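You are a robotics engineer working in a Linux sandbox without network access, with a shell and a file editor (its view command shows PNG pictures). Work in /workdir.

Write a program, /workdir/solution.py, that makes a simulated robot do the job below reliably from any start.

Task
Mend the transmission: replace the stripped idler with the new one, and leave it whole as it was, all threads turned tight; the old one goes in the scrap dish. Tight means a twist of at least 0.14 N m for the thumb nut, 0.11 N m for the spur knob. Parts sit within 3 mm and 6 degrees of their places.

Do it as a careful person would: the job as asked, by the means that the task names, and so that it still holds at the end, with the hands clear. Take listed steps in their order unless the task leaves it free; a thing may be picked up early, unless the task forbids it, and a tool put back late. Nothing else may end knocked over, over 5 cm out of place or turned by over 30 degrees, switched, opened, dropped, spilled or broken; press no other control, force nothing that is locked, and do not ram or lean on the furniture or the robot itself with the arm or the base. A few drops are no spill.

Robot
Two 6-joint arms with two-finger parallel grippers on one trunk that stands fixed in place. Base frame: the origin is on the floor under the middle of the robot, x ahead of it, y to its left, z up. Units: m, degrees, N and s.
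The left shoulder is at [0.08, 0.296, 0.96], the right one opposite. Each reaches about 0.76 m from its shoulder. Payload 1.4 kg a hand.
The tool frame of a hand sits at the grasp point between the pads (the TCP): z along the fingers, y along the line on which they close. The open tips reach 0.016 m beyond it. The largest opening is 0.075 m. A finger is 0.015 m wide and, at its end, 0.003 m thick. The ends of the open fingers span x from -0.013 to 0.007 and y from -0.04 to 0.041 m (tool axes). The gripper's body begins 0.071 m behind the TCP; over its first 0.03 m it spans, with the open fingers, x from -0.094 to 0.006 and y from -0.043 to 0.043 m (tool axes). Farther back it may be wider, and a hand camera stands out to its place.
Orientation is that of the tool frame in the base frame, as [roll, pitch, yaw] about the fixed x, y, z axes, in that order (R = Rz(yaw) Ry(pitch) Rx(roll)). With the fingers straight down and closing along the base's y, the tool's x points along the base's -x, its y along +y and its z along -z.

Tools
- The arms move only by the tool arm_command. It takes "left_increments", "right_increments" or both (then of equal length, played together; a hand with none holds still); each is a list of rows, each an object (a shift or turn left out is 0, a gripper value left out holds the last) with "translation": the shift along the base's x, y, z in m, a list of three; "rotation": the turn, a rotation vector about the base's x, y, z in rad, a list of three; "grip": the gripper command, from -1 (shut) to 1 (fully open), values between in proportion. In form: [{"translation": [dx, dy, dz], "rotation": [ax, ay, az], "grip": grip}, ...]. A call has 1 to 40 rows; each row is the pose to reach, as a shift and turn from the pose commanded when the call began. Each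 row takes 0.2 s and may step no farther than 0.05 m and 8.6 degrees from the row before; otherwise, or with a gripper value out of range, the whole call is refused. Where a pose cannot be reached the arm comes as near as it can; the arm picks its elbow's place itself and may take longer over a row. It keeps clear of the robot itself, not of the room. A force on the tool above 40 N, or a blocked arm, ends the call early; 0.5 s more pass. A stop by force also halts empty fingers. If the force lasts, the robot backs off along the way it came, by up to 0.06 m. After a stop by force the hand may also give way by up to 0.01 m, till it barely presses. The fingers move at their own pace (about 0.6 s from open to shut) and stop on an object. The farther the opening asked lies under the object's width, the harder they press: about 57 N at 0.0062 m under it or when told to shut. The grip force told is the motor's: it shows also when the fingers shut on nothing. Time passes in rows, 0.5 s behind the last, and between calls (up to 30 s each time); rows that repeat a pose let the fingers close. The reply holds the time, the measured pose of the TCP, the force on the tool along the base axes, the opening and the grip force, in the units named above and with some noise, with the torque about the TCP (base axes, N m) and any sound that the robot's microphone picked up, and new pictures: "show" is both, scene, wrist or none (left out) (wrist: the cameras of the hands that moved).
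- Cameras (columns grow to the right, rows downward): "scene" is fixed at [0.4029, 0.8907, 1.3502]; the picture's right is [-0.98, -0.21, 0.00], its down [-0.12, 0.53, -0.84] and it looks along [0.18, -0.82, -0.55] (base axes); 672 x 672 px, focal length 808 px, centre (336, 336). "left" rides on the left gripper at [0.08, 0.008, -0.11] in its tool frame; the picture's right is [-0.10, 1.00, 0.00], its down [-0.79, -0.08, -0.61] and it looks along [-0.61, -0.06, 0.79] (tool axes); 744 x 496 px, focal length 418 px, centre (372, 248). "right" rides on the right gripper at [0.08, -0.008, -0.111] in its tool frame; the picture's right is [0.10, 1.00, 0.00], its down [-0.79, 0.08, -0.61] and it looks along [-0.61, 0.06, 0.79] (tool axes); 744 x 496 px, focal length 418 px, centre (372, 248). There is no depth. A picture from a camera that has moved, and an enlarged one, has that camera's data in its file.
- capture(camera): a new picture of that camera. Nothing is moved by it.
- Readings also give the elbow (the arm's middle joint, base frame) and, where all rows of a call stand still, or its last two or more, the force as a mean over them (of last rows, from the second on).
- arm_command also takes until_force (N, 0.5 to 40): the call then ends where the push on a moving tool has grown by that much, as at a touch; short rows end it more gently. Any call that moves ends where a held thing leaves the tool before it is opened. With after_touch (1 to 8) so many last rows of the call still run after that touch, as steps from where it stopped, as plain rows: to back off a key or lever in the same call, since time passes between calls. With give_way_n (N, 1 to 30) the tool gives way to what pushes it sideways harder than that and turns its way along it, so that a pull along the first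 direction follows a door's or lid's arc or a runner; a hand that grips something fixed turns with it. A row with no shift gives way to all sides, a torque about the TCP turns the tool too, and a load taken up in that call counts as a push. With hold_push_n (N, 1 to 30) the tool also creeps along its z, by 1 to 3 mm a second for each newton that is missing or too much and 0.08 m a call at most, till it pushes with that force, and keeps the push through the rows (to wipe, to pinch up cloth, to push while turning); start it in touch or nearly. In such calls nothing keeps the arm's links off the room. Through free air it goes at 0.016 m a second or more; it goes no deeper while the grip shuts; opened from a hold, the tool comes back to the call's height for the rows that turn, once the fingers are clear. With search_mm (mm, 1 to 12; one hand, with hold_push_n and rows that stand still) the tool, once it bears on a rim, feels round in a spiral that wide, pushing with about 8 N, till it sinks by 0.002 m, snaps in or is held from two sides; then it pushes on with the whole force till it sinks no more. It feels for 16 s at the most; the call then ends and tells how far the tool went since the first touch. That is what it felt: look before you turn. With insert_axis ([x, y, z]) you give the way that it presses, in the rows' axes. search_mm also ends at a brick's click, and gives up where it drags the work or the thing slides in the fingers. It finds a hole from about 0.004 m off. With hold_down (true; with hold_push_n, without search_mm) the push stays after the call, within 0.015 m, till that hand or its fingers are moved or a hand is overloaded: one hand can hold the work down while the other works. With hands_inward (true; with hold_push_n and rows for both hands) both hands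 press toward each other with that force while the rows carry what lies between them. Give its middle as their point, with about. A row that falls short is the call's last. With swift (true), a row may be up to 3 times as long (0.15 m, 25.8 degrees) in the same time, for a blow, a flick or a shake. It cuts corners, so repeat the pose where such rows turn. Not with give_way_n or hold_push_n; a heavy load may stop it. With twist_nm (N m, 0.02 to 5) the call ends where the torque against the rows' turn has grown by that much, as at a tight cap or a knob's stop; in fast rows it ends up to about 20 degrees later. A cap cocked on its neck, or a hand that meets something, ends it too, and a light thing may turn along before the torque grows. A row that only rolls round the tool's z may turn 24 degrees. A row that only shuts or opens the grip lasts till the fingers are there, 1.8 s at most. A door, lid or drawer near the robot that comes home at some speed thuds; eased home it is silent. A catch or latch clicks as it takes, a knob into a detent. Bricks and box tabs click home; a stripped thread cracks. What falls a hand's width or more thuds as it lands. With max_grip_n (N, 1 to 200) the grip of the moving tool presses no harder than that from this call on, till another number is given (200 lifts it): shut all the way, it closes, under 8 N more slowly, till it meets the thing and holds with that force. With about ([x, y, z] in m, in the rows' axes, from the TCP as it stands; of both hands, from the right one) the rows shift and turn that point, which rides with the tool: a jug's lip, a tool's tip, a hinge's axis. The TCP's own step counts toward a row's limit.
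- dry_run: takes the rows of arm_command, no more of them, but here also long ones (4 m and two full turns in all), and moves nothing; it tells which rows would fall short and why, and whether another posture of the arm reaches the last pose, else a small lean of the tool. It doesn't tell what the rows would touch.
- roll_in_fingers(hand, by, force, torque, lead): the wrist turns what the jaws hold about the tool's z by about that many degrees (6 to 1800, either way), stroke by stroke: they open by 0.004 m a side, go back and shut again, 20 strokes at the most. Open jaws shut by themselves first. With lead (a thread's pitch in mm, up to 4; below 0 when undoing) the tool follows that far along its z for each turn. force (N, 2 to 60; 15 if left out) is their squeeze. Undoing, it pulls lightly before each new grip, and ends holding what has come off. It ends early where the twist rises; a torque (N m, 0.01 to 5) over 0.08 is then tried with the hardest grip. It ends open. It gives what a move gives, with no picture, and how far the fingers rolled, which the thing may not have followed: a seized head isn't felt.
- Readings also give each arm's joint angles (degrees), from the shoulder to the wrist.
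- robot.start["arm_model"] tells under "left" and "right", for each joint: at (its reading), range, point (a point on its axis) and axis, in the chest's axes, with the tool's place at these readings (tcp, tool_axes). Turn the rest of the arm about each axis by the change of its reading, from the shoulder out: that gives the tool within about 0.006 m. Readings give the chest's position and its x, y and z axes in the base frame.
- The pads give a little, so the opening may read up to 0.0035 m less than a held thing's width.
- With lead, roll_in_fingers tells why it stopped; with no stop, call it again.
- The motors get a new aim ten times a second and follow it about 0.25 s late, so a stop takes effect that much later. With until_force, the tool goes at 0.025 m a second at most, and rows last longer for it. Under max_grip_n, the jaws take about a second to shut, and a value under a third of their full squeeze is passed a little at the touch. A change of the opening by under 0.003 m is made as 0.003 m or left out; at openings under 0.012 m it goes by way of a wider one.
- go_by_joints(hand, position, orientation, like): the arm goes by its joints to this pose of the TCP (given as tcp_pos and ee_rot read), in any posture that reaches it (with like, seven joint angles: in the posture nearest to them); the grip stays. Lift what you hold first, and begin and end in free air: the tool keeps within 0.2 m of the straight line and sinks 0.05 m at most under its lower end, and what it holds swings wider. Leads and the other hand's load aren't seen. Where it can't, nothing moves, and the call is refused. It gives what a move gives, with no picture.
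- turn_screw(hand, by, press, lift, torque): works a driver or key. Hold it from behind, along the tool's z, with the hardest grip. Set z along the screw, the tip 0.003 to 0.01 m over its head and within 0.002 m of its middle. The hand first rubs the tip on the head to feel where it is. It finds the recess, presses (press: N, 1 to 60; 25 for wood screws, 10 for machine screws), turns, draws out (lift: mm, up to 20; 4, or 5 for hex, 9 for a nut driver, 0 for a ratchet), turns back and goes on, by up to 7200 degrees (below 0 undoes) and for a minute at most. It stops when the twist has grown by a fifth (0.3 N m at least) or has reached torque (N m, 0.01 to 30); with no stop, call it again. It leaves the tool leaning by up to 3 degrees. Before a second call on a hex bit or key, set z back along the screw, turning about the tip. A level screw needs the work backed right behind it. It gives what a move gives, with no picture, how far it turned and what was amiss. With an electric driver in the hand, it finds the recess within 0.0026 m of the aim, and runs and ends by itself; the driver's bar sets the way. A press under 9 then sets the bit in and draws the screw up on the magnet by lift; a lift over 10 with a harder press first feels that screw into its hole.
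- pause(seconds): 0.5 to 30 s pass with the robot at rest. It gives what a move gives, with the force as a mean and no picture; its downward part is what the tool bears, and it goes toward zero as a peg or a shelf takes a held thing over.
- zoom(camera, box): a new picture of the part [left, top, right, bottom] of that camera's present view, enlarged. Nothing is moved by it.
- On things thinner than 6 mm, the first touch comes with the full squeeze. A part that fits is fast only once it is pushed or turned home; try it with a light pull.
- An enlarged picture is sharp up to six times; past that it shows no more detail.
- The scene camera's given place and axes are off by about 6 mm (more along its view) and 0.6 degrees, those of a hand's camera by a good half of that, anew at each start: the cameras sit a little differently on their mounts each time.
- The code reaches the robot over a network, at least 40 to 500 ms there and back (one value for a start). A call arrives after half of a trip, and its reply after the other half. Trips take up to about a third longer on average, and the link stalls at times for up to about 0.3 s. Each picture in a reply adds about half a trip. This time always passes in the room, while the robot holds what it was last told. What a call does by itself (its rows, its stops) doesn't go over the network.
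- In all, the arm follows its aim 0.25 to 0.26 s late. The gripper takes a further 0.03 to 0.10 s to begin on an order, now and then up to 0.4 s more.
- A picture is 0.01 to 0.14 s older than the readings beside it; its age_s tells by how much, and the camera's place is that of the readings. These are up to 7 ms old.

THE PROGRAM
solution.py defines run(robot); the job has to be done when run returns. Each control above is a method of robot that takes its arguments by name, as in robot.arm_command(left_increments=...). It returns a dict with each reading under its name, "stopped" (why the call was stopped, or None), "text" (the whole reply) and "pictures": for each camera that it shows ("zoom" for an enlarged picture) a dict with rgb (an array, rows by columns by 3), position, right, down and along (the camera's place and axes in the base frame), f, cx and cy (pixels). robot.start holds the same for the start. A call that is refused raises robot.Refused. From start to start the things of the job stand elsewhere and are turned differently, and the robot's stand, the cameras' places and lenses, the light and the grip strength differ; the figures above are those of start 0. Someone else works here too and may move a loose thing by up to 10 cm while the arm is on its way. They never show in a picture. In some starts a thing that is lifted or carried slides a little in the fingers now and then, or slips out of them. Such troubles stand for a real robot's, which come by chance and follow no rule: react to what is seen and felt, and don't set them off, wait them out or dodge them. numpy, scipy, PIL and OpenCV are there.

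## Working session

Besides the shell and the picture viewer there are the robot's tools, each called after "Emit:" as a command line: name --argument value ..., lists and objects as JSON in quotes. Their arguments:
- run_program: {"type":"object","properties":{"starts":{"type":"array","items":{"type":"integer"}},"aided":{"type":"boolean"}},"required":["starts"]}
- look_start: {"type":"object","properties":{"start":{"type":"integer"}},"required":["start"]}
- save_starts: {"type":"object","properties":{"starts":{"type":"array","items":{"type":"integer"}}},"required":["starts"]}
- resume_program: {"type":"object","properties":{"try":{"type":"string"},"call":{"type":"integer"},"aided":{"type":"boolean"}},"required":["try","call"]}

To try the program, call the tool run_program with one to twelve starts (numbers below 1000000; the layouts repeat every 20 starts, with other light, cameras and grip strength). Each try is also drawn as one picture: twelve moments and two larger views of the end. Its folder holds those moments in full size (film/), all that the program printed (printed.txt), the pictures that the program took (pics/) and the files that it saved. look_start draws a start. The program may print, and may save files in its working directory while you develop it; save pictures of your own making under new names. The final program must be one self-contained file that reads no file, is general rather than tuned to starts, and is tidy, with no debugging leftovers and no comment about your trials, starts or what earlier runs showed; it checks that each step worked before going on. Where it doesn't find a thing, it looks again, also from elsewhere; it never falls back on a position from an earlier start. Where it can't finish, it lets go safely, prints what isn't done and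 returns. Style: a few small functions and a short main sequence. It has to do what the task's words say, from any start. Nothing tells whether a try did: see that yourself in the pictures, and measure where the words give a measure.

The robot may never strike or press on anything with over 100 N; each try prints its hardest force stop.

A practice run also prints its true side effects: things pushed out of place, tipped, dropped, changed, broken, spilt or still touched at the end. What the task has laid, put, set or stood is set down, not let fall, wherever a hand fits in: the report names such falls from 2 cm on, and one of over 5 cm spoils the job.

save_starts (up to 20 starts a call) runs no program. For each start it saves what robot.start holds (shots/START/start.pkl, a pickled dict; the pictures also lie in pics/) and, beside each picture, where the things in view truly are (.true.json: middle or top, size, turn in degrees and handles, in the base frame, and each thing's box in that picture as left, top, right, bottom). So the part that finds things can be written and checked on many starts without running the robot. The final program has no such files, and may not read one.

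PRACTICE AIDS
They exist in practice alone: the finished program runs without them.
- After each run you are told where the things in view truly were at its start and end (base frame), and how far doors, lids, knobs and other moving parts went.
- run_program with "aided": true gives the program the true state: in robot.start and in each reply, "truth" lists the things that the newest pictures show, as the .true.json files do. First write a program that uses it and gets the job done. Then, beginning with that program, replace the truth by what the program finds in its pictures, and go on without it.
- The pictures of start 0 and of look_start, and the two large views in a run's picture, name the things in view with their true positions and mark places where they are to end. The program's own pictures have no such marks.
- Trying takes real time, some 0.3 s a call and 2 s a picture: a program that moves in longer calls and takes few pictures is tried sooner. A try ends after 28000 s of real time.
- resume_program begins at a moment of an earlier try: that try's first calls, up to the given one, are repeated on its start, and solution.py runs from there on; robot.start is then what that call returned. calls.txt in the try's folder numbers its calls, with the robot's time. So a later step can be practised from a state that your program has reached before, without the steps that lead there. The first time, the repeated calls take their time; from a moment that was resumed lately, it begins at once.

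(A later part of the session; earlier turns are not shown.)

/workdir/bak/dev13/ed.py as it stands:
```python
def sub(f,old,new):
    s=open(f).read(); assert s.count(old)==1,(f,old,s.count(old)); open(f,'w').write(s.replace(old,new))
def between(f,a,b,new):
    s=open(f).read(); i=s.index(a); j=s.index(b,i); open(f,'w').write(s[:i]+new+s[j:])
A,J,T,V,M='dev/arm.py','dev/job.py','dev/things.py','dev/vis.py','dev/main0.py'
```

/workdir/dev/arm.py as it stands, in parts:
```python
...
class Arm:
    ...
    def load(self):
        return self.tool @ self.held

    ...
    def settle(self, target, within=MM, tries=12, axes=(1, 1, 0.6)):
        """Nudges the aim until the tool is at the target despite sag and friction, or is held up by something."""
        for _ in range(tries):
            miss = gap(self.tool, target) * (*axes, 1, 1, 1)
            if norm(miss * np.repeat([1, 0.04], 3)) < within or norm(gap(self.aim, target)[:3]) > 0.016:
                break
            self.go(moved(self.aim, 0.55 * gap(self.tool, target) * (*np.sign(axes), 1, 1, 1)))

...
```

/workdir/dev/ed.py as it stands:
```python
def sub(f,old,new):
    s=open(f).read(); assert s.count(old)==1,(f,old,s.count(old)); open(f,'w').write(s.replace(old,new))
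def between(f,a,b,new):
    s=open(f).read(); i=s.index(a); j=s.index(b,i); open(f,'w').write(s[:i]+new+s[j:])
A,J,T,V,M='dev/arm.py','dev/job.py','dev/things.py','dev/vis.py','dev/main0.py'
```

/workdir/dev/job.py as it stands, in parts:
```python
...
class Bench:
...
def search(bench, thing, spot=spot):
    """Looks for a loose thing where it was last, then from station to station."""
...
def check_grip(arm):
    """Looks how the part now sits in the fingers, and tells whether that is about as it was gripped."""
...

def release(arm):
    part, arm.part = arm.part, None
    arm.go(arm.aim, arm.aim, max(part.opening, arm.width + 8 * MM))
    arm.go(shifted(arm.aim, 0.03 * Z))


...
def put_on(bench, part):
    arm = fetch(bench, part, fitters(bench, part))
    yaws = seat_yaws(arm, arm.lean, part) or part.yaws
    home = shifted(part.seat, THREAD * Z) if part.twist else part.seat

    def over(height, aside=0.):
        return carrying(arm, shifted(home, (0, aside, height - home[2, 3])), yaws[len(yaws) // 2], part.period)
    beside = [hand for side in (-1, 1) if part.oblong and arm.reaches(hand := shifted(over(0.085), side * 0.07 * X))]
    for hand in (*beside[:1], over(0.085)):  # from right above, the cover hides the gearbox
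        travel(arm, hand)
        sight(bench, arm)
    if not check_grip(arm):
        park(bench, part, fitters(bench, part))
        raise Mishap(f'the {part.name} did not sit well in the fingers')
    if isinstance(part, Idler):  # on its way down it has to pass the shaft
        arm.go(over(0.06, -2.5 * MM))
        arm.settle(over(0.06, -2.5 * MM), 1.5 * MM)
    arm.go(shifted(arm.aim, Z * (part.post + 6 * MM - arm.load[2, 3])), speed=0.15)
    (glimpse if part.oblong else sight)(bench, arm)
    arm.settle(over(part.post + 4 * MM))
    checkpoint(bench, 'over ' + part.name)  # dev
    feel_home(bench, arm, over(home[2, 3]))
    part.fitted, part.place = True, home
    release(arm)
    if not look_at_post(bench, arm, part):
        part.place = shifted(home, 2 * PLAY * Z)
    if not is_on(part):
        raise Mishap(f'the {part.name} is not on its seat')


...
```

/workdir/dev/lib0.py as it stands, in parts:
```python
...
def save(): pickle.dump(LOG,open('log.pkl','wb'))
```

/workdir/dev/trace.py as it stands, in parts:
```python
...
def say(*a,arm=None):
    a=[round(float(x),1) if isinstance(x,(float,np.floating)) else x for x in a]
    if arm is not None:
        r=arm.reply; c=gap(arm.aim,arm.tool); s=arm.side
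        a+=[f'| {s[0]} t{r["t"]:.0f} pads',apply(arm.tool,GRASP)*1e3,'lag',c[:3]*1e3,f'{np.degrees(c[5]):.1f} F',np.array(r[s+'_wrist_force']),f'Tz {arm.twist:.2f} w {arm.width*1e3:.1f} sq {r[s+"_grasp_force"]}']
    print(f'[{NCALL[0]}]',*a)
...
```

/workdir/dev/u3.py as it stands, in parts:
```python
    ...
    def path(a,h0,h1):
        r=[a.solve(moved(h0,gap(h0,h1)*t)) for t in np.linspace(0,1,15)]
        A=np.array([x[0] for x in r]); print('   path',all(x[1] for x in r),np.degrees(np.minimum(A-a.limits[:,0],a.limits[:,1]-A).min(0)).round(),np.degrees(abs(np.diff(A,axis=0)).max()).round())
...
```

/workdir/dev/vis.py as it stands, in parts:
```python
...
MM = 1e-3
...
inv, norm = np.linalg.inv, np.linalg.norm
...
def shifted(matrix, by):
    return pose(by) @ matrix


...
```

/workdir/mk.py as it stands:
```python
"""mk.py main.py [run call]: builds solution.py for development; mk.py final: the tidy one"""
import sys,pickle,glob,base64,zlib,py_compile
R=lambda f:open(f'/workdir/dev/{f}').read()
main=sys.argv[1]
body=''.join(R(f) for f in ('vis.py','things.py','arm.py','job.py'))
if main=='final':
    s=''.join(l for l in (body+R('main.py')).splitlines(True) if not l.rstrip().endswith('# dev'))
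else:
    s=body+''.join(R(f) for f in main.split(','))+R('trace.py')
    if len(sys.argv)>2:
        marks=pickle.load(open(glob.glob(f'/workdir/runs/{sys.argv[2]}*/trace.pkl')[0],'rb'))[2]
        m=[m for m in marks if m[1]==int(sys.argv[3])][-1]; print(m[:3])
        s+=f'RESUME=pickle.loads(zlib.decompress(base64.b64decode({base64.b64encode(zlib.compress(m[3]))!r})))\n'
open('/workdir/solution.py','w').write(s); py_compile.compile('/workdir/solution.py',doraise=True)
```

View /workdir/sheet.png

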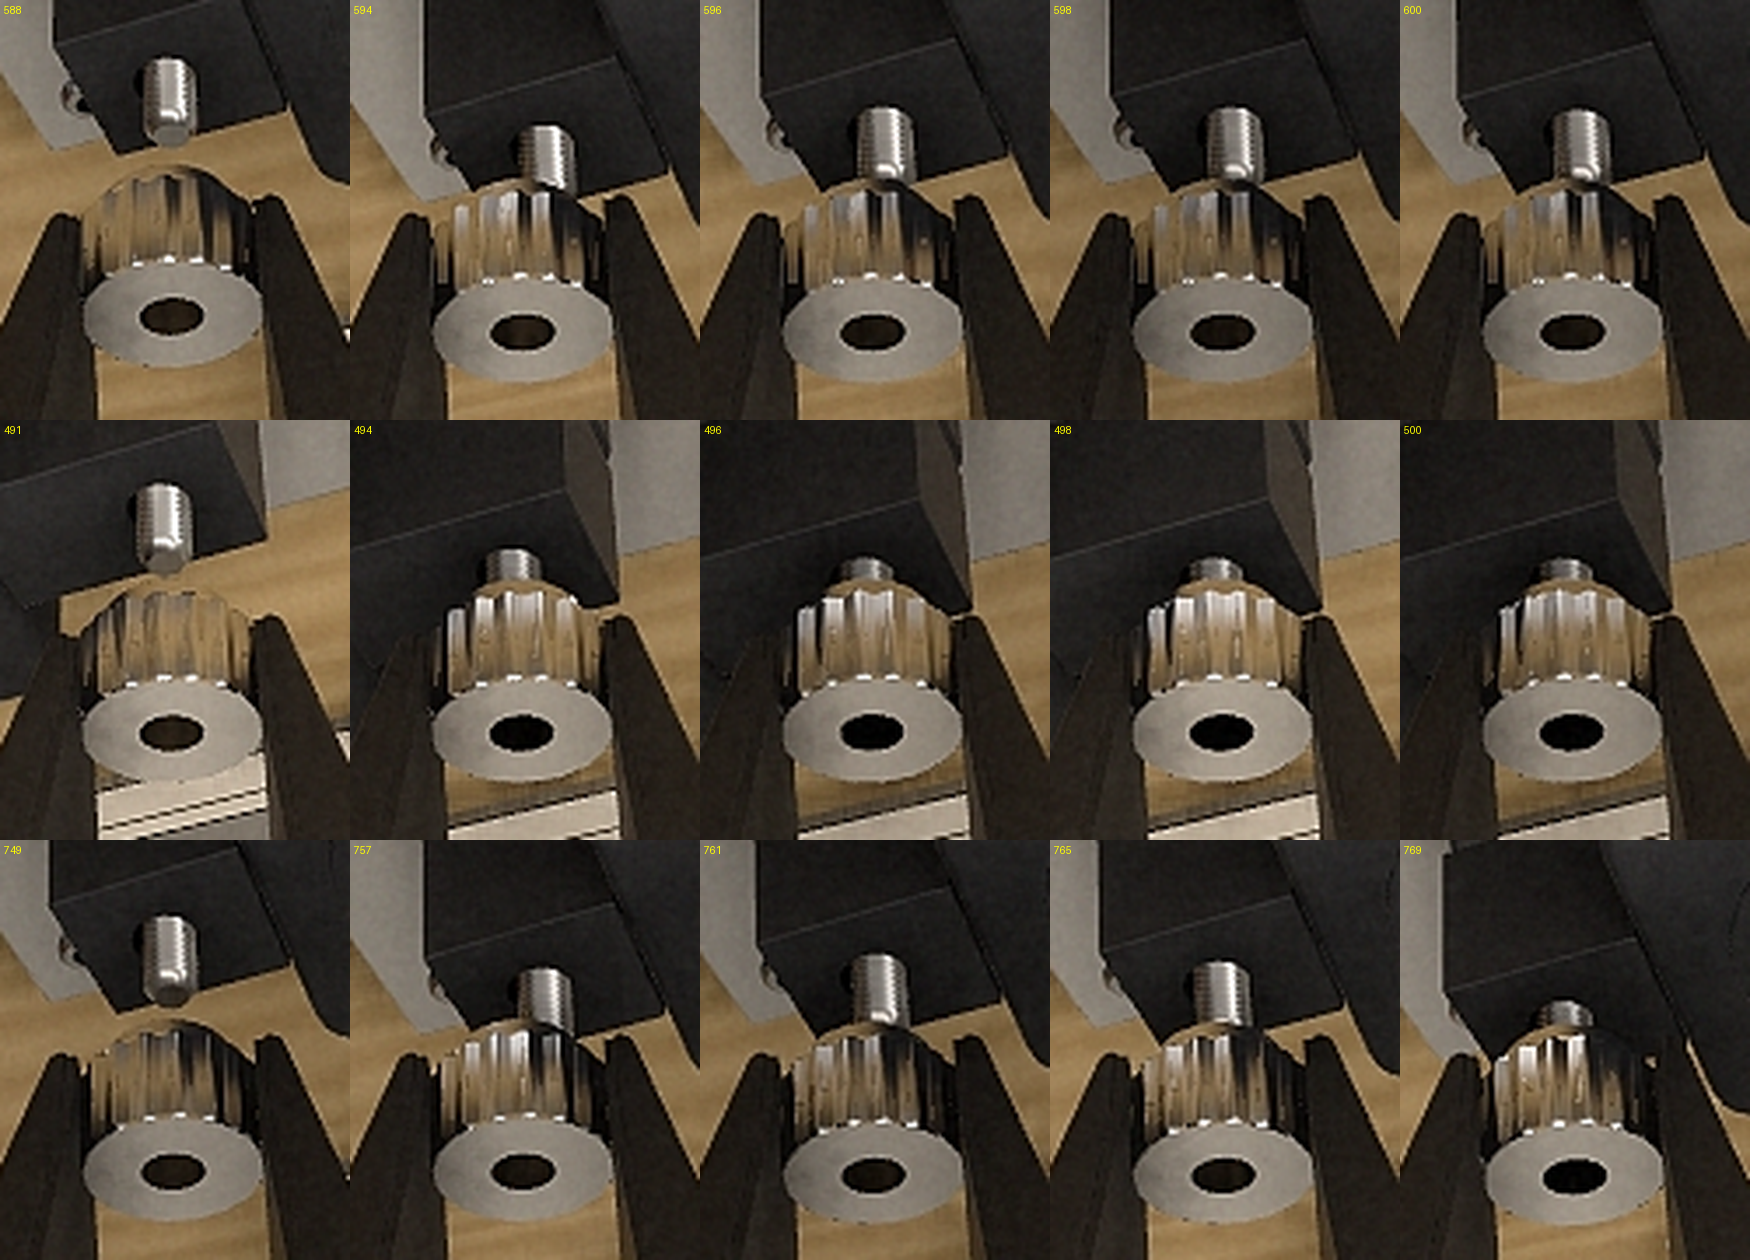

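```bash
cd /workdir; cat > /tmp/e.py <<'EOF'
import sys; sys.path.insert(0, 'dev')
from ed import *
sub(J, """def release(arm):""", '''def has_risen(arm):
    """Looks at the held part again, and tells whether it has slid up in the fingers."""
    height = arm.load[2, 3]
    check_grip(arm)
    say('risen', arm.part.name, (arm.load[2, 3] - height) * 1e3)  # dev
    return arm.load[2, 3] > height + MM


def release(arm):''')
sub(J, """    feel_home(bench, arm, over(home[2, 3]))
""", """    feel_home(bench, arm, over(home[2, 3]))
    if part.twist and has_risen(arm):  # then it may only stand on the post's tip
        feel_home(bench, arm, over(home[2, 3]))
""")
EOF
python3 /tmp/e.py
cat > dev/x30.py <<'EOF'


def feel_home(bench, arm, hand, _feel=feel_home, done=set()):
    part = arm.part
    if part.twist and part.name not in done and part.name != 'left thumb nut':
        done.add(part.name)
        error = np.array([0, 2.2, -2.4]) * MM
        arm.held = inv(arm.tool) @ shifted(arm.load, error)
        hand = shifted(hand, -error)
        arm.settle(shifted(hand, 8 * MM * Z))
        say('staged slide', part.name)
    return _feel(bench, arm, hand)
EOF
python3 mk.py main.py,x30.py
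```

```text
(no output)
```

Emit:
run_program --starts '[206,200,207,205]' --aided true

```text
start 206: the program ran to its end; ended at 1560 s after 785 calls; force stops 0; side effects: none; picture: runs/105_start206/film.png
truly, at the start (base frame, m): idler middle [0.305, -0.042, 0.749], turned -52.0 degrees; transmission cover middle [0.41, 0.102, 0.775], turned -90.0 degrees; spur gear middle [0.41, 0.132, 0.796], turned -90.0 degrees; thumb nut middle [0.41, 0.172, 0.793], turned -90.0 degrees; thumb nut middle [0.41, 0.032, 0.793], turned -90.0 degrees; spur knob middle [0.41, 0.132, 0.81], turned -90.0 degrees; scrap dish middle [0.469, -0.237, 0.752], turned -57.0 degrees
truly, at the end (base frame, m): transmission cover middle [0.409, 0.102, 0.775], turned -90.0 degrees; spur gear middle [0.41, 0.132, 0.796], turned -88.0 degrees; thumb nut middle [0.41, 0.172, 0.793], turned -38.0 degrees; thumb nut middle [0.41, 0.032, 0.793], turned 180.0 degrees; spur knob middle [0.41, 0.132, 0.81], turned -146.0 degrees; stripped idler middle [0.474, -0.239, 0.753], turned -64.0 degrees; gear scrap top [0.47, -0.237, 0.744], turned -57.0 degrees; scrap dish middle [0.47, -0.237, 0.752], turned -57.0 degrees; leaflet middle [0.615, 0.226, 0.873], turned -88.0 degrees

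start 200: the program ran to its end; ended at 1980 s after 1002 calls; force stops 0; side effects: none; picture: runs/105_start200/film.png
truly, at the start (base frame, m): idler middle [0.559, 0.036, 0.749], turned 127.0 degrees; transmission cover middle [0.56, 0.202, 0.775], turned -90.0 degrees; spur gear middle [0.56, 0.232, 0.796], turned -90.0 degrees; thumb nut middle [0.56, 0.272, 0.793], turned -90.0 degrees; thumb nut middle [0.56, 0.132, 0.793], turned -90.0 degrees; spur knob middle [0.56, 0.232, 0.81], turned -90.0 degrees; gear scrap top [0.528, -0.086, 0.744], turned -138.0 degrees; scrap dish middle [0.528, -0.086, 0.752], turned -138.0 degrees
truly, at the end (base frame, m): transmission cover middle [0.56, 0.202, 0.775], turned -90.0 degrees; spur gear middle [0.559, 0.232, 0.796], turned -88.0 degrees; thumb nut middle [0.56, 0.272, 0.793], turned -60.0 degrees; thumb nut middle [0.56, 0.132, 0.793], turned -61.0 degrees; spur knob middle [0.56, 0.232, 0.81], turned -152.0 degrees; stripped idler middle [0.532, -0.085, 0.753], turned -49.0 degrees; gear scrap top [0.529, -0.086, 0.744], turned -138.0 degrees

start 207: the program ran to its end; ended at 1574 s after 761 calls; force stops 0; side effects: none; picture: runs/105_start207/film.png
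truly, at the start (base frame, m): idler middle [0.324, -0.003, 0.749], turned 34.0 degrees; transmission cover middle [0.36, 0.152, 0.775], turned -90.0 degrees; spur gear middle [0.36, 0.182, 0.796], turned -90.0 degrees; thumb nut middle [0.36, 0.222, 0.793], turned -90.0 degrees; thumb nut middle [0.36, 0.082, 0.793], turned -90.0 degrees; spur knob middle [0.36, 0.182, 0.81], turned -90.0 degrees; gear scrap top [0.462, -0.045, 0.744], turned -99.0 degrees; scrap dish middle [0.462, -0.045, 0.752], turned -99.0 degrees; leaflet middle [0.639, 0.171, 0.873], turned -87.0 degrees
truly, at the end (base frame, m): transmission cover middle [0.361, 0.151, 0.775], turned -90.0 degrees; spur gear middle [0.36, 0.182, 0.796], turned -88.0 degrees; thumb nut middle [0.36, 0.222, 0.793], turned -34.0 degrees; thumb nut middle [0.36, 0.082, 0.793], turned -168.0 degrees; spur knob middle [0.36, 0.182, 0.81], turned -142.0 degrees; stripped idler middle [0.464, -0.051, 0.753], turned -34.0 degrees; gear scrap top [0.462, -0.045, 0.744], turned -99.0 degrees

start 205: the program ran to its end; ended at 1722 s after 851 calls; force stops 0; side effects: none; picture: runs/105_start205/film.png
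truly, at the start (base frame, m): idler middle [0.53, 0.12, 0.749], turned -153.0 degrees; transmission cover middle [0.46, 0.252, 0.775], turned -90.0 degrees; spur gear middle [0.46, 0.282, 0.796], turned -90.0 degrees; thumb nut middle [0.46, 0.322, 0.793], turned -90.0 degrees; thumb nut middle [0.46, 0.182, 0.793], turned -90.0 degrees; spur knob middle [0.46, 0.282, 0.81], turned -90.0 degrees; gear scrap top [0.54, -0.082, 0.744], turned -63.0 degrees; scrap dish middle [0.54, -0.082, 0.752], turned -63.0 degrees
truly, at the end (base frame, m): transmission cover middle [0.461, 0.252, 0.775], turned -90.0 degrees; spur gear middle [0.461, 0.282, 0.796], turned -89.0 degrees; thumb nut middle [0.46, 0.322, 0.793], turned -36.0 degrees; thumb nut middle [0.46, 0.182, 0.793], turned -34.0 degrees; spur knob middle [0.46, 0.282, 0.81], turned -9.0 degrees; stripped idler middle [0.543, -0.084, 0.753], turned -48.0 degrees; gear scrap top [0.54, -0.082, 0.744], turned -63.0 degrees
```

```bash
cd /workdir; for d in runs/105_*; do echo "== $d"; python3 - $d <<'EOF'
import sys,re
L=open(sys.argv[1]+'/log.txt').read().split('\n')
on=False
for l in L:
    if re.search(r'== over (left|right) thumb|== over spur knob',l): on=True; print(l)
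    elif on and re.search(r'feel|risen|staged|MISHAP|height ',l) and '#' not in l:
        print('   ',re.sub(r'\|.*','',l)[:100])
        if 'height ' in l: on=False
EOF
done | awk '{ if ($0 ~ /feel/) {last=$0; n++} else { if (last!="") print last, " (n=" n ")"; last=""; n=0; print } }'
```

```text
== runs/105_start200
[549] == over left thumb nut
    [559]   feel 4 2 [-0.6 70.2 52.2] [ 0.2 69.9 52.3] 0.3   (n=5)
    [561] risen left thumb nut -0.2
    [565] height left thumb nut 6.3 [-0.3 -0.   6.6]
[688] == over right thumb nut
    [692] staged slide right thumb nut
    [700]   feel 3 1 [  1.4 -70.7  51.6] [  2.7 -70.6  52.1] 0.1   (n=4)
    [702] risen right thumb nut 2.4
    [708]   feel 2 1 [ -1.3 -70.9  51.8] [ -0.2 -70.4  51.5] -0.5   (n=3)
    [713] height right thumb nut 5.7 [-0.4 -0.   6. ]
[865] == over spur knob
    [868] staged slide spur knob
    [886]   feel 8 5 [-0.6 31.  67.8] [-0.1 32.2 67.5] -1.5   (n=9)
    [888] risen spur knob 2.8
    [892]   feel 1 1 [-1.7 30.3 69.1] [-0.7 30.1 70.1] 1.1   (n=2)
    [897] height spur knob 6.5 [-0.3 -0.   6.7]
== runs/105_start205
[489] == over left thumb nut
    [499]   feel 4 2 [ 0.  70.6 52.7] [-0.2 70.  52.2] 0.2   (n=5)
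    [501] risen left thumb nut -0.4
    [505] height left thumb nut 6.1 [-0.5  0.1  6.6]
[591] == over right thumb nut
    [597] staged slide right thumb nut
    [607]   feel 4 1 [  0.4 -67.7  50.2] [  0.4 -67.2  49.7] -2.3   (n=5)
    [609] risen right thumb nut 1.5
    [613]   feel 1 1 [  0.1 -69.4  51.9] [  0.2 -69.4  52.1] 0.1   (n=2)
    [618] height right thumb nut 5.9 [-0.4  0.1  6.2]
[746] == over spur knob
    [749] staged slide spur knob
    [767]   feel 8 5 [-0.7 32.1 68.3] [-1.4 32.7 67.9] -1.1   (n=9)
    [769] risen spur knob 1.8
    [773]   feel 1 1 [-1.8 30.6 70.5] [-1.4 30.5 70.4] 1.4   (n=2)
    [778] height spur knob 6.3 [-0.4  0.1  6.7]
== runs/105_start206
[439] == over left thumb nut
    [447]   feel 3 1 [ 0.9 70.5 52.5] [ 0.6 69.8 52.8] 0.8   (n=4)
    [449] risen left thumb nut -0.1
    [453] height left thumb nut 6.1 [-0.3 -0.1  6.3]
[537] == over right thumb nut
    [541] staged slide right thumb nut
    [547]   feel 2 1 [  1.2 -72.6  53.4] [  2.  -72.2  53.7] 1.6   (n=3)
    [549] risen right thumb nut 2.4
    [555]   feel 2 1 [ -0.7 -69.7  51.7] [  0.2 -69.5  52.7] 0.7   (n=3)
    [560] height right thumb nut 6.5 [-0.5  0.3  7. ]
[689] == over spur knob
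    [695] staged slide spur knob
    [705]   feel 4 1 [-1.8 33.  67.8] [-1.4 32.9 68.2] -0.8   (n=5)
    [707] risen spur knob 2.5
    [711]   feel 1 1 [-1.9 31.  69.9] [-1.6 30.7 70.6] 1.6   (n=2)
    [716] height spur knob 6.3 [-0.6  0.3  7. ]
== runs/105_start207
[418] == over left thumb nut
    [426]   feel 3 1 [-0.2 70.4 51.3] [ 0.1 69.9 52.2] 0.2   (n=4)
    [428] risen left thumb nut 0.4
    [432] height left thumb nut 6.1 [-0.3  0.1  6.4]
[519] == over right thumb nut
    [521] staged slide right thumb nut
    [529]   feel 3 1 [  1.5 -71.6  52.1] [  2.4 -71.5  52.6] 0.6   (n=4)
    [531] risen right thumb nut 2.3
    [537]   feel 2 1 [  1.6 -68.8  50.9] [  0.9 -69.7  51.7] -0.3   (n=3)
    [542] height right thumb nut 5.9 [-0.1  0.6  6.1]
[668] == over spur knob
    [672] staged slide spur knob
    [680]   feel 3 1 [ 2.1 28.8 69.9] [ 2.5 28.5 70.3] 1.3   (n=4)
    [682] risen spur knob 2.8
    [688]   feel 2 1 [ 0.3 30.8 68.9] [ 0.1 30.3 69.4] 0.4   (n=3)
    [693] height spur knob 6.5 [0.  0.1 6.4]
```

```bash
cd /workdir; python3 mk.py final; wc -l solution.py; awk 'length>120' solution.py; grep -nE 'say\(|truths|checkpoint|trace\(|# dev|err\(|open\(' solution.py; python3 -c "import solution"; mkdir -p bak/dev15; cp dev/{vis,things,arm,job,main}.py bak/dev15/; cp solution.py bak/final_106.py; diff bak/final_102.py solution.py
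```

```text
1554 solution.py
1006a1007,1013
> def has_risen(arm):
>     """Looks at the held part again, and tells whether it has slid up in the fingers."""
>     height = arm.load[2, 3]
>     check_grip(arm)
>     return arm.load[2, 3] > height + MM
> 
> 
1456a1464,1465
>     if part.twist and has_risen(arm):  # then it may only stand on the post's tip
>         feel_home(bench, arm, over(home[2, 3]))
```

Emit:
run_program --starts '[232,233,234,235,236,237,238,239,240,241,242,243]' --aided false

```text
start 232: the program ran to its end; ended at 1863 s after 827 calls; force stops 0; side effects: none; picture: runs/106_start232/film.png
truly, at the start (base frame, m): idler middle [0.247, 0.083, 0.749], turned -60.0 degrees; transmission cover middle [0.41, 0.202, 0.775], turned -90.0 degrees; spur gear middle [0.41, 0.232, 0.796], turned -90.0 degrees; thumb nut middle [0.41, 0.272, 0.793], turned -90.0 degrees; thumb nut middle [0.41, 0.132, 0.793], turned -90.0 degrees; spur knob middle [0.41, 0.232, 0.81], turned -90.0 degrees; gear scrap top [0.389, -0.059, 0.744], turned -88.0 degrees; scrap dish middle [0.389, -0.059, 0.752], turned -88.0 degrees
truly, at the end (base frame, m): transmission cover middle [0.411, 0.202, 0.775], turned -90.0 degrees; spur gear middle [0.41, 0.232, 0.796], turned -88.0 degrees; thumb nut middle [0.41, 0.272, 0.793], turned -34.0 degrees; thumb nut middle [0.41, 0.132, 0.793], turned -154.0 degrees; spur knob middle [0.41, 0.232, 0.81], turned -159.0 degrees; stripped idler middle [0.393, -0.066, 0.753], turned -32.0 degrees; gear scrap top [0.389, -0.059, 0.744], turned -88.0 degrees
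Trouble: the left arm stopped in row 4 (left hand): the held thing left the tool; the commanded pose is now the measured one

start 233: the program ran to its end; ended at 2035 s after 943 calls; force stops 0; side effects: none; picture: runs/106_start233/film.png
truly, at the start (base frame, m): idler middle [0.301, 0.028, 0.749], turned -29.0 degrees; transmission cover middle [0.51, 0.052, 0.775], turned -90.0 degrees; spur gear middle [0.51, 0.082, 0.796], turned -90.0 degrees; thumb nut middle [0.51, 0.122, 0.793], turned -90.0 degrees; thumb nut middle [0.51, -0.018, 0.793], turned -90.0 degrees; spur knob middle [0.51, 0.082, 0.81], turned -90.0 degrees; gear scrap top [0.392, -0.148, 0.744], turned -89.0 degrees; scrap dish middle [0.392, -0.148, 0.752], turned -89.0 degrees; leaflet middle [0.709, 0.022, 0.873], turned -78.0 degrees
truly, at the end (base frame, m): transmission cover middle [0.511, 0.051, 0.775], turned -90.0 degrees; spur gear middle [0.51, 0.082, 0.796], turned -88.0 degrees; thumb nut middle [0.51, 0.122, 0.793], turned -40.0 degrees; thumb nut middle [0.51, -0.018, 0.793], turned -117.0 degrees; spur knob middle [0.51, 0.082, 0.81], turned -11.0 degrees; stripped idler middle [0.395, -0.147, 0.753], turned -48.0 degrees; gear scrap top [0.392, -0.148, 0.744], turned -89.0 degrees; scrap dish middle [0.392, -0.148, 0.752], turned -89.0 degrees

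start 234: the program ran to its end; ended at 1823 s after 834 calls; force stops 0; side effects: none; picture: runs/106_start234/film.png
truly, at the start (base frame, m): idler middle [0.486, -0.082, 0.749], turned -120.0 degrees; transmission cover middle [0.51, 0.202, 0.775], turned -90.0 degrees; spur gear middle [0.51, 0.232, 0.796], turned -90.0 degrees; thumb nut middle [0.51, 0.272, 0.793], turned -90.0 degrees; thumb nut middle [0.51, 0.132, 0.793], turned -90.0 degrees; spur knob middle [0.51, 0.232, 0.81], turned -90.0 degrees; gear scrap top [0.647, -0.078, 0.744], turned -55.0 degrees; leaflet middle [0.697, 0.335, 0.873], turned -79.0 degrees; scrap dish middle [0.647, -0.078, 0.752], turned -55.0 degrees
truly, at the end (base frame, m): transmission cover middle [0.51, 0.202, 0.775], turned -90.0 degrees; spur gear middle [0.511, 0.232, 0.796], turned -88.0 degrees; thumb nut middle [0.51, 0.272, 0.793], turned -56.0 degrees; thumb nut middle [0.51, 0.132, 0.793], turned 178.0 degrees; spur knob middle [0.51, 0.232, 0.81], turned -16.0 degrees; stripped idler middle [0.656, -0.081, 0.753], turned -48.0 degrees; gear scrap top [0.647, -0.078, 0.744], turned -55.0 degrees

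start 235: the program ran to its end; ended at 1840 s after 792 calls; force stops 0; side effects: none; picture: runs/106_start235/film.png
truly, at the start (base frame, m): idler middle [0.319, 0.121, 0.749], turned 6.0 degrees; transmission cover middle [0.41, 0.252, 0.775], turned -90.0 degrees; spur gear middle [0.41, 0.282, 0.796], turned -90.0 degrees; thumb nut middle [0.41, 0.322, 0.793], turned -90.0 degrees; thumb nut middle [0.41, 0.182, 0.793], turned -90.0 degrees; spur knob middle [0.41, 0.282, 0.81], turned -90.0 degrees; gear scrap top [0.341, -0.007, 0.744], turned -100.0 degrees; scrap dish middle [0.341, -0.007, 0.752], turned -100.0 degrees; leaflet middle [0.669, 0.292, 0.873], turned -109.0 degrees
truly, at the end (base frame, m): transmission cover middle [0.411, 0.252, 0.775], turned -90.0 degrees; spur gear middle [0.411, 0.282, 0.796], turned -89.0 degrees; thumb nut middle [0.41, 0.322, 0.793], turned -49.0 degrees; thumb nut middle [0.41, 0.182, 0.793], turned -42.0 degrees; spur knob middle [0.41, 0.282, 0.81], turned -145.0 degrees; leaflet middle [0.669, 0.292, 0.873], turned -109.0 degrees

start 236: the program ran to its end; ended at 1585 s after 799 calls; force stops 0; side effects: none; picture: runs/106_start236/film.png
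truly, at the start (base frame, m): idler middle [0.637, 0.087, 0.749], turned -51.0 degrees; transmission cover middle [0.51, 0.202, 0.775], turned -90.0 degrees; spur gear middle [0.51, 0.232, 0.796], turned -90.0 degrees; thumb nut middle [0.51, 0.272, 0.793], turned -90.0 degrees; thumb nut middle [0.51, 0.132, 0.793], turned -90.0 degrees; spur knob middle [0.51, 0.232, 0.81], turned -90.0 degrees; gear scrap top [0.422, -0.015, 0.744], turned -148.0 degrees; scrap dish middle [0.422, -0.015, 0.752], turned -148.0 degrees
truly, at the end (base frame, m): transmission cover middle [0.51, 0.202, 0.775], turned -90.0 degrees; spur gear middle [0.51, 0.232, 0.796], turned -88.0 degrees; thumb nut middle [0.51, 0.272, 0.793], turned -45.0 degrees; thumb nut middle [0.51, 0.132, 0.793], turned -37.0 degrees; spur knob middle [0.51, 0.232, 0.81], turned -12.0 degrees

start 237: the program ran to its end; ended at 1702 s after 802 calls; force stops 0; side effects: none; picture: runs/106_start237/film.png
truly, at the start (base frame, m): idler middle [0.475, -0.024, 0.749], turned 135.0 degrees; transmission cover middle [0.41, 0.152, 0.775], turned -90.0 degrees; spur gear middle [0.41, 0.182, 0.796], turned -90.0 degrees; thumb nut middle [0.41, 0.222, 0.793], turned -90.0 degrees; thumb nut middle [0.41, 0.082, 0.793], turned -90.0 degrees; spur knob middle [0.41, 0.182, 0.81], turned -90.0 degrees; gear scrap top [0.33, -0.097, 0.744], turned -86.0 degrees; scrap dish middle [0.33, -0.097, 0.752], turned -86.0 degrees; leaflet middle [0.705, 0.117, 0.873], turned -101.0 degrees
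truly, at the end (base frame, m): transmission cover middle [0.41, 0.152, 0.775], turned -90.0 degrees; spur gear middle [0.41, 0.182, 0.796], turned -88.0 degrees; thumb nut middle [0.41, 0.222, 0.793], turned -54.0 degrees; thumb nut middle [0.41, 0.082, 0.793], turned -38.0 degrees; spur knob middle [0.41, 0.182, 0.81], turned -21.0 degrees; stripped idler middle [0.334, -0.104, 0.753], turned -49.0 degrees; gear scrap top [0.33, -0.097, 0.744], turned -86.0 degrees; scrap dish middle [0.33, -0.097, 0.752], turned -86.0 degrees

start 238: the program ran to its end; ended at 1498 s after 778 calls; force stops 0; side effects: none; picture: runs/106_start238/film.png
truly, at the start (base frame, m): idler middle [0.467, -0.032, 0.749], turned -162.0 degrees; transmission cover middle [0.46, 0.202, 0.775], turned -90.0 degrees; spur gear middle [0.46, 0.232, 0.796], turned -90.0 degrees; thumb nut middle [0.46, 0.272, 0.793], turned -90.0 degrees; thumb nut middle [0.46, 0.132, 0.793], turned -90.0 degrees; spur knob middle [0.46, 0.232, 0.81], turned -90.0 degrees; gear scrap top [0.306, 0.076, 0.744], turned 54.0 degrees; scrap dish middle [0.306, 0.076, 0.752], turned 54.0 degrees
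truly, at the end (base frame, m): transmission cover middle [0.46, 0.202, 0.775], turned -90.0 degrees; spur gear middle [0.46, 0.232, 0.796], turned -88.0 degrees; thumb nut middle [0.46, 0.272, 0.793], turned -34.0 degrees; thumb nut middle [0.46, 0.132, 0.793], turned -164.0 degrees; spur knob middle [0.46, 0.232, 0.81], turned -149.0 degrees; stripped idler middle [0.309, 0.074, 0.753], turned -34.0 degrees; gear scrap top [0.307, 0.075, 0.744], turned 54.0 degrees; scrap dish middle [0.307, 0.075, 0.752], turned 54.0 degrees

start 239: the program ran to its end; ended at 1531 s after 764 calls; force stops 0; side effects: none; picture: runs/106_start239/film.png
truly, at the start (base frame, m): idler middle [0.495, 0.158, 0.749], turned -149.0 degrees; transmission cover middle [0.36, 0.152, 0.775], turned -90.0 degrees; spur gear middle [0.36, 0.182, 0.796], turned -90.0 degrees; thumb nut middle [0.36, 0.222, 0.793], turned -90.0 degrees; thumb nut middle [0.36, 0.082, 0.793], turned -90.0 degrees; spur knob middle [0.36, 0.182, 0.81], turned -90.0 degrees; gear scrap top [0.337, -0.056, 0.744], turned 111.0 degrees; scrap dish middle [0.337, -0.056, 0.752], turned 111.0 degrees; leaflet middle [0.642, 0.23, 0.873], turned -94.0 degrees
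truly, at the end (base frame, m): transmission cover middle [0.36, 0.151, 0.775], turned -90.0 degrees; spur gear middle [0.36, 0.181, 0.796], turned -88.0 degrees; thumb nut middle [0.36, 0.222, 0.793], turned -34.0 degrees; thumb nut middle [0.36, 0.082, 0.793], turned -164.0 degrees; spur knob middle [0.36, 0.182, 0.81], turned -150.0 degrees; stripped idler middle [0.342, -0.061, 0.753], turned -33.0 degrees; gear scrap top [0.337, -0.056, 0.744], turned 111.0 degrees; leaflet middle [0.642, 0.23, 0.873], turned -94.0 degrees

start 240: the program ran to its end; ended at 1998 s after 917 calls; force stops 0; side effects: none; picture: runs/106_start240/film.png
truly, at the start (base frame, m): idler middle [0.559, 0.036, 0.749], turned 127.0 degrees; transmission cover middle [0.56, 0.202, 0.775], turned -90.0 degrees; spur gear middle [0.56, 0.232, 0.796], turned -90.0 degrees; thumb nut middle [0.56, 0.272, 0.793], turned -90.0 degrees; thumb nut middle [0.56, 0.132, 0.793], turned -90.0 degrees; spur knob middle [0.56, 0.232, 0.81], turned -90.0 degrees; gear scrap top [0.528, -0.086, 0.744], turned -138.0 degrees; scrap dish middle [0.528, -0.086, 0.752], turned -138.0 degrees
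truly, at the end (base frame, m): transmission cover middle [0.561, 0.201, 0.775], turned -90.0 degrees; spur gear middle [0.56, 0.231, 0.796], turned -88.0 degrees; thumb nut middle [0.56, 0.272, 0.793], turned -57.0 degrees; thumb nut middle [0.56, 0.132, 0.793], turned -62.0 degrees; spur knob middle [0.56, 0.232, 0.81], turned -27.0 degrees; stripped idler middle [0.533, -0.085, 0.753], turned -49.0 degrees; gear scrap top [0.528, -0.086, 0.744], turned -138.0 degrees

start 241: the program ran to its end; ended at 1668 s after 887 calls; force stops 0; side effects: none; picture: runs/106_start241/film.png
truly, at the start (base frame, m): idler middle [0.286, 0.04, 0.749], turned -134.0 degrees; transmission cover middle [0.41, 0.102, 0.775], turned -90.0 degrees; spur gear middle [0.41, 0.132, 0.796], turned -90.0 degrees; thumb nut middle [0.41, 0.172, 0.793], turned -90.0 degrees; thumb nut middle [0.41, 0.032, 0.793], turned -90.0 degrees; spur knob middle [0.41, 0.132, 0.81], turned -90.0 degrees; gear scrap top [0.442, -0.207, 0.744], turned -76.0 degrees; scrap dish middle [0.442, -0.207, 0.752], turned -76.0 degrees
truly, at the end (base frame, m): transmission cover middle [0.41, 0.102, 0.775], turned -90.0 degrees; spur gear middle [0.41, 0.132, 0.796], turned -88.0 degrees; thumb nut middle [0.41, 0.172, 0.793], turned -35.0 degrees; thumb nut middle [0.41, 0.032, 0.793], turned -169.0 degrees; spur knob middle [0.41, 0.132, 0.81], turned -141.0 degrees; stripped idler middle [0.446, -0.209, 0.753], turned -49.0 degrees; gear scrap top [0.442, -0.207, 0.744], turned -76.0 degrees; scrap dish middle [0.442, -0.207, 0.752], turned -76.0 degrees

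start 242: the program ran to its end; ended at 1647 s after 822 calls; force stops 0; side effects: none; picture: runs/106_start242/film.png
truly, at the start (base frame, m): idler middle [0.333, -0.038, 0.749], turned -23.0 degrees; transmission cover middle [0.51, 0.102, 0.775], turned -90.0 degrees; spur gear middle [0.51, 0.132, 0.796], turned -90.0 degrees; thumb nut middle [0.51, 0.172, 0.793], turned -90.0 degrees; thumb nut middle [0.51, 0.032, 0.793], turned -90.0 degrees; spur knob middle [0.51, 0.132, 0.81], turned -90.0 degrees; gear scrap top [0.524, -0.21, 0.744], turned -91.0 degrees; scrap dish middle [0.524, -0.21, 0.752], turned -91.0 degrees
truly, at the end (base frame, m): transmission cover middle [0.51, 0.101, 0.775], turned -91.0 degrees; spur gear middle [0.509, 0.132, 0.796], turned -88.0 degrees; thumb nut middle [0.51, 0.172, 0.793], turned -42.0 degrees; thumb nut middle [0.51, 0.032, 0.793], turned -55.0 degrees; spur knob middle [0.51, 0.132, 0.81], turned -149.0 degrees; stripped idler middle [0.528, -0.213, 0.753], turned -58.0 degrees; gear scrap top [0.525, -0.21, 0.744], turned -91.0 degrees; scrap dish middle [0.525, -0.21, 0.752], turned -91.0 degrees

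start 243: the program ran to its end; ended at 1745 s after 838 calls; force stops 0; side effects: none; picture: runs/106_start243/film.png
truly, at the start (base frame, m): idler middle [0.337, 0.302, 0.749], turned -113.0 degrees; transmission cover middle [0.51, 0.202, 0.775], turned -90.0 degrees; spur gear middle [0.51, 0.232, 0.796], turned -90.0 degrees; thumb nut middle [0.51, 0.272, 0.793], turned -90.0 degrees; thumb nut middle [0.51, 0.132, 0.793], turned -90.0 degrees; spur knob middle [0.51, 0.232, 0.81], turned -90.0 degrees; gear scrap top [0.498, -0.032, 0.744], turned 52.0 degrees; scrap dish middle [0.498, -0.032, 0.752], turned 52.0 degrees
truly, at the end (base frame, m): transmission cover middle [0.511, 0.202, 0.775], turned -90.0 degrees; spur gear middle [0.51, 0.232, 0.796], turned -88.0 degrees; thumb nut middle [0.51, 0.272, 0.793], turned -47.0 degrees; thumb nut middle [0.51, 0.132, 0.793], turned -41.0 degrees; spur knob middle [0.51, 0.232, 0.81], turned -14.0 degrees; stripped idler middle [0.501, -0.035, 0.753], turned -33.0 degrees; gear scrap top [0.498, -0.032, 0.744], turned 52.0 degrees
```

```bash
cd /workdir; for s in 235 236 232; do ls runs/106_start$s/pics | grep png | sort -n | sed 's/.png//' | tr '\n' ' ' | cut -c1-1900; echo; echo; done; grep -n go_by runs/106_start232/calls.txt; for d in runs/106_*; do echo -n "$(grep -c . $d/printed.txt) "; done
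```

```text
000_left 000_right 000_scene 004_left 007_left 009_left 012_left 014_left 017_left 019_left 023_right 026_right 028_right 031_right 032_zoom 034_right 038_left 039_zoom 120_zoom 121_left 133_left 134_zoom 147_zoom 148_left 160_left 161_zoom 237_zoom 238_left 250_left 251_zoom 328_zoom 329_left 341_left 342_zoom 351_zoom 352_left 354_zoom 355_left 369_left 371_left 372_zoom 382_zoom 383_left 396_zoom 398_zoom 406_left 407_zoom 412_left 419_left 421_left 423_left 425_left 427_left 431_left 432_zoom 434_zoom 444_left 446_left 448_left 449_zoom 451_left 468_left 472_left 473_zoom 475_zoom 477_left 478_zoom 480_zoom 491_left 492_zoom 494_left 500_left 502_left 504_left 506_left 508_zoom 511_left 512_zoom 514_left 515_zoom 620_left 621_zoom 623_zoom 629_left 630_zoom 632_left 639_left 641_left 643_left 645_left 647_zoom 650_left 651_zoom 653_left 654_zoom 718_left 719_zoom 722_zoom 739_left 740_zoom 742_left 749_left 753_left 754_zoom 756_zoom 771_left 772_zoom 774_left 779_left 781_left 783_left 786_left 788_zoom 791_left 792_zoom 794_left 795_zoom 857_left 858_zoom 


000_left 000_right 000_scene 004_left 006_left 009_left 011_left 013_left 017_right 020_right 022_right 024_right 025_zoom 028_right 032_left 033_zoom 125_zoom 126_left 141_left 142_zoom 157_zoom 158_left 172_left 173_zoom 253_zoom 254_left 267_left 268_zoom 337_zoom 338_left 351_left 352_zoom 363_zoom 364_left 376_left 378_left 379_zoom 397_zoom 398_left 410_zoom 412_zoom 425_left 426_zoom 429_left 436_left 440_left 441_zoom 444_zoom 452_left 454_left 455_zoom 457_left 470_left 474_left 475_zoom 477_zoom 485_left 486_zoom 488_left 492_left 494_left 496_left 498_left 500_zoom 503_left 504_zoom 506_left 507_zoom 574_left 575_zoom 577_zoom 584_left 585_zoom 587_left 590_left 592_left 594_left 597_left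 599_left 601_zoom 604_left 605_zoom 607_left 608_zoom 689_left 690_zoom 692_zoom 710_left 711_zoom 713_left 725_left 727_left 729_left 731_left 735_left 736_zoom 738_zoom 753_left 754_zoom 756_left 763_left 765_left 767_left 769_left 771_left 773_left 775_zoom 778_left 779_zoom 782_left 783_zoom 860_left 861_zoom 


000_left 000_right 000_scene 004_left 006_left 009_left 011_left 014_left 018_right 020_right 023_right 025_right 026_zoom 029_right 033_left 034_zoom 119_zoom 120_left 132_left 133_zoom 147_zoom 148_left 160_left 161_zoom 234_zoom 235_left 247_left 248_zoom 325_zoom 326_left 337_left 338_zoom 351_zoom 352_left 354_zoom 355_left 357_zoom 358_left 370_left 372_left 373_zoom 385_zoom 386_left 397_zoom 400_zoom 413_zoom 414_left 425_zoom 437_left 438_zoom 442_left 447_left 449_left 451_left 453_left 455_left 457_left 459_left 463_left 464_zoom 466_zoom 479_left 480_zoom 481_zoom 483_zoom 484_zoom 485_zoom 487_zoom 494_left 496_left 497_zoom 499_left 507_left 509_left 511_left 513_left 515_left 517_left 519_left 521_left 525_left 526_zoom 528_zoom 539_left 540_zoom 542_left 546_left 548_left 550_left 552_left 554_zoom 557_left 558_zoom 560_left 561_zoom 627_left 628_zoom 630_zoom 632_left 634_left 635_zoom 637_zoom 645_left 646_zoom 648_left 653_left 655_left 657_left 659_left 661_zoom 664_left 665_zoom 667_left 668_zoom 734_left 735_zoom 737_zoom 756_left 757_zoom 759_left 768_left 770_left 772_left 774_left 776_left 778_left 782_left 783_zoom 785_zoom 801_left 802_zoom 804_left 808_left 810_left 812_left 815_left 817_zoom 820_left 821_zoom 823_left 824_zoom 893_left 894_zoom 


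423:423 890.6 s go_by_joints
1 0 0 0 0 0 0 0 0 0 0 0 
```

```bash
cd /workdir; python3 - <<'EOF'
from PIL import Image, ImageDraw
import glob
L=[(235,396),(235,432),(235,650),(235,857),(236,410),(236,441),(236,604),(236,860),(232,464),(232,466),(232,479),(232,487)]
S=Image.new('RGB',(1760,880))
for i,(s,n) in enumerate(L):
    im=Image.open(glob.glob(f'runs/106_start{s}/pics/{n}_*.png')[0]).convert('RGB').resize((440,293))
    ImageDraw.Draw(im).text((4,4),f'{s}:{n}',fill=(255,255,0)); S.paste(im,(i%4*440,i//4*293))
S.save('sheet.png')
EOF
```

```text
(no output)
```

View /workdir/sheet.png

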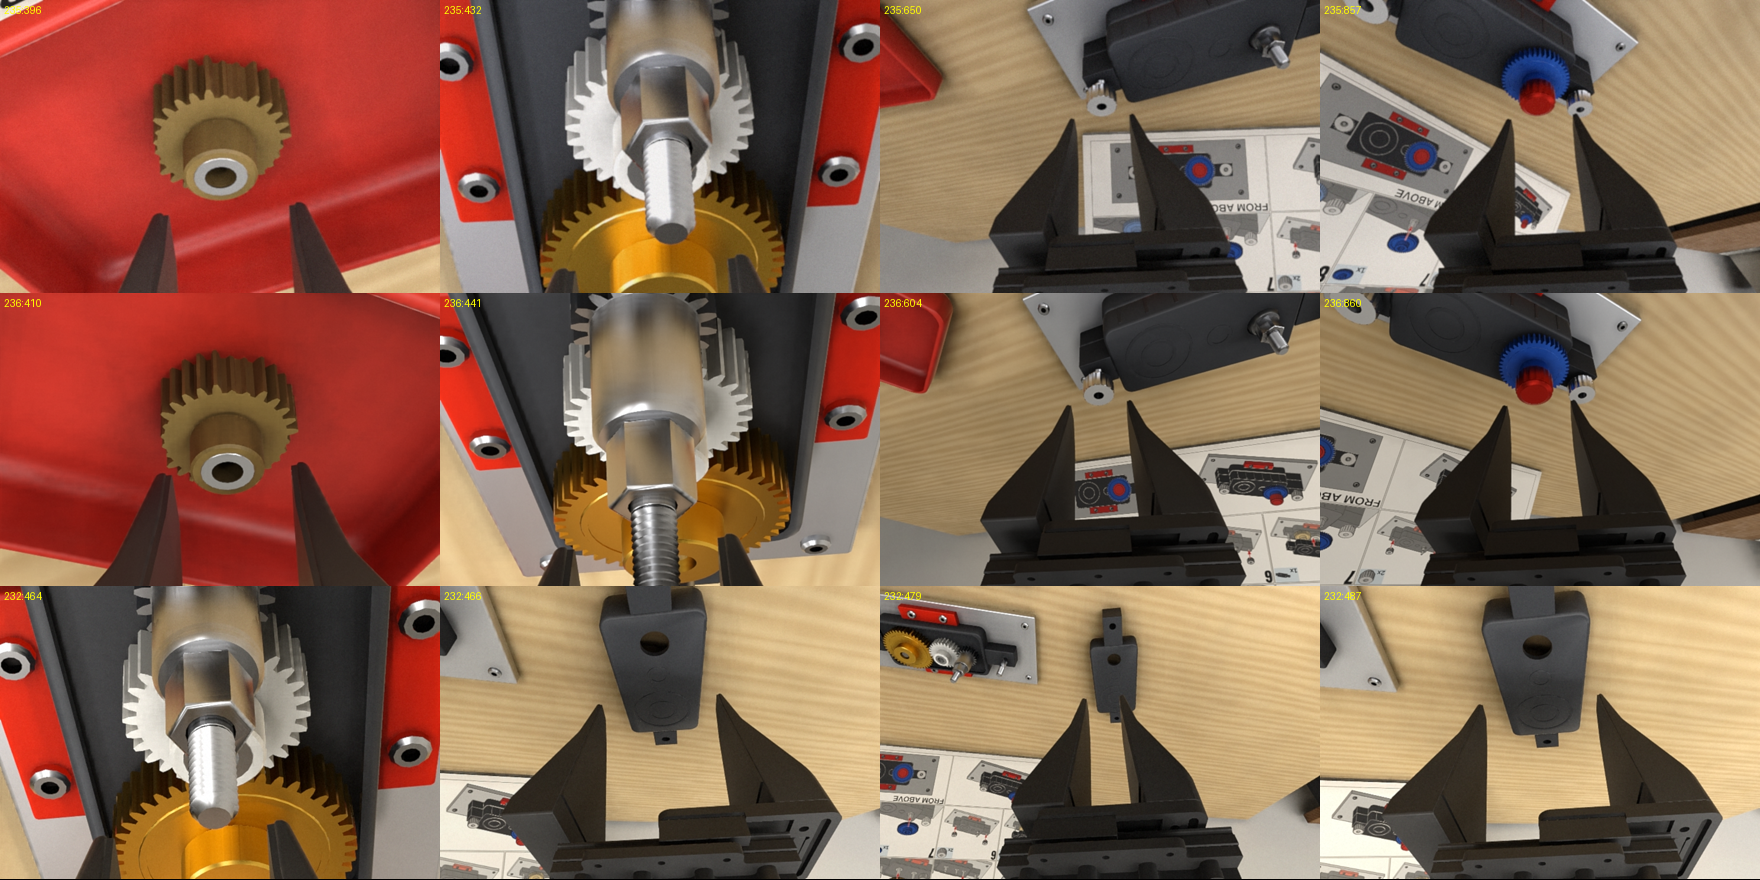

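```bash
cd /workdir; cmp solution.py bak/final_106.py && cmp solution.py runs/106_start243/solution.py && echo "solution.py is the tested file"; sed -n 1,22p solution.py; grep -niE 'start [0-9]|trial|earlier run|debug|truth|todo|\.pkl|\.json|imwrite|\.save\(' solution.py; grep -n 'print(' solution.py; tail -22 solution.py
```

```text
solution.py is the tested file
"""Replaces the stripped idler of the transmission and puts the transmission together again.

Shapes are given in mm; all else is in m. Poses are 4 x 4 matrices in the gearbox's frame, whose origin lies on the
table under the middle of the cover, with y toward the shaft and z up.
"""
from itertools import islice, product

import cv2
import numpy as np
from scipy.spatial.transform import Rotation

MM = 1e-3
X, Y, Z = np.eye(3)
inv, norm = np.linalg.inv, np.linalg.norm


class Mishap(Exception):
    """A step went wrong in a way that another try may mend."""


# ---------------------------------------------------------------- poses

1524:            print(f'Trouble: {mishap}')
1551:            print('Not done:', ', '.join(name for name, *_ in steps[done:]))
        release(arm)
    rest(arm)


def plan(bench):
    knob, spur, left_nut, right_nut, cover, old, new = bench.parts
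    return [('find the gearbox', find_gearbox), ('look over the table', survey),
            *((f'find the {thing.name}', search, thing) for thing in (new, bench.dish)),
            *((f'take off the {part.name}', lay_aside, part) for part in (knob, spur, left_nut, right_nut, cover)),
            (f'scrap the {old.name}', scrap, old),
            *((f'fit the {part.name}', refit, part) for part in (new, cover, left_nut, right_nut, spur, knob))]


def run(robot):
    bench = Bench(robot)
    steps = plan(bench)
    for done, (_, step, *things) in enumerate(steps):
        if not attempt(bench, step, *things):
            print('Not done:', ', '.join(name for name, *_ in steps[done:]))
            attempt(bench, recover, tries=1)
            break
    attempt(bench, withdraw)
```

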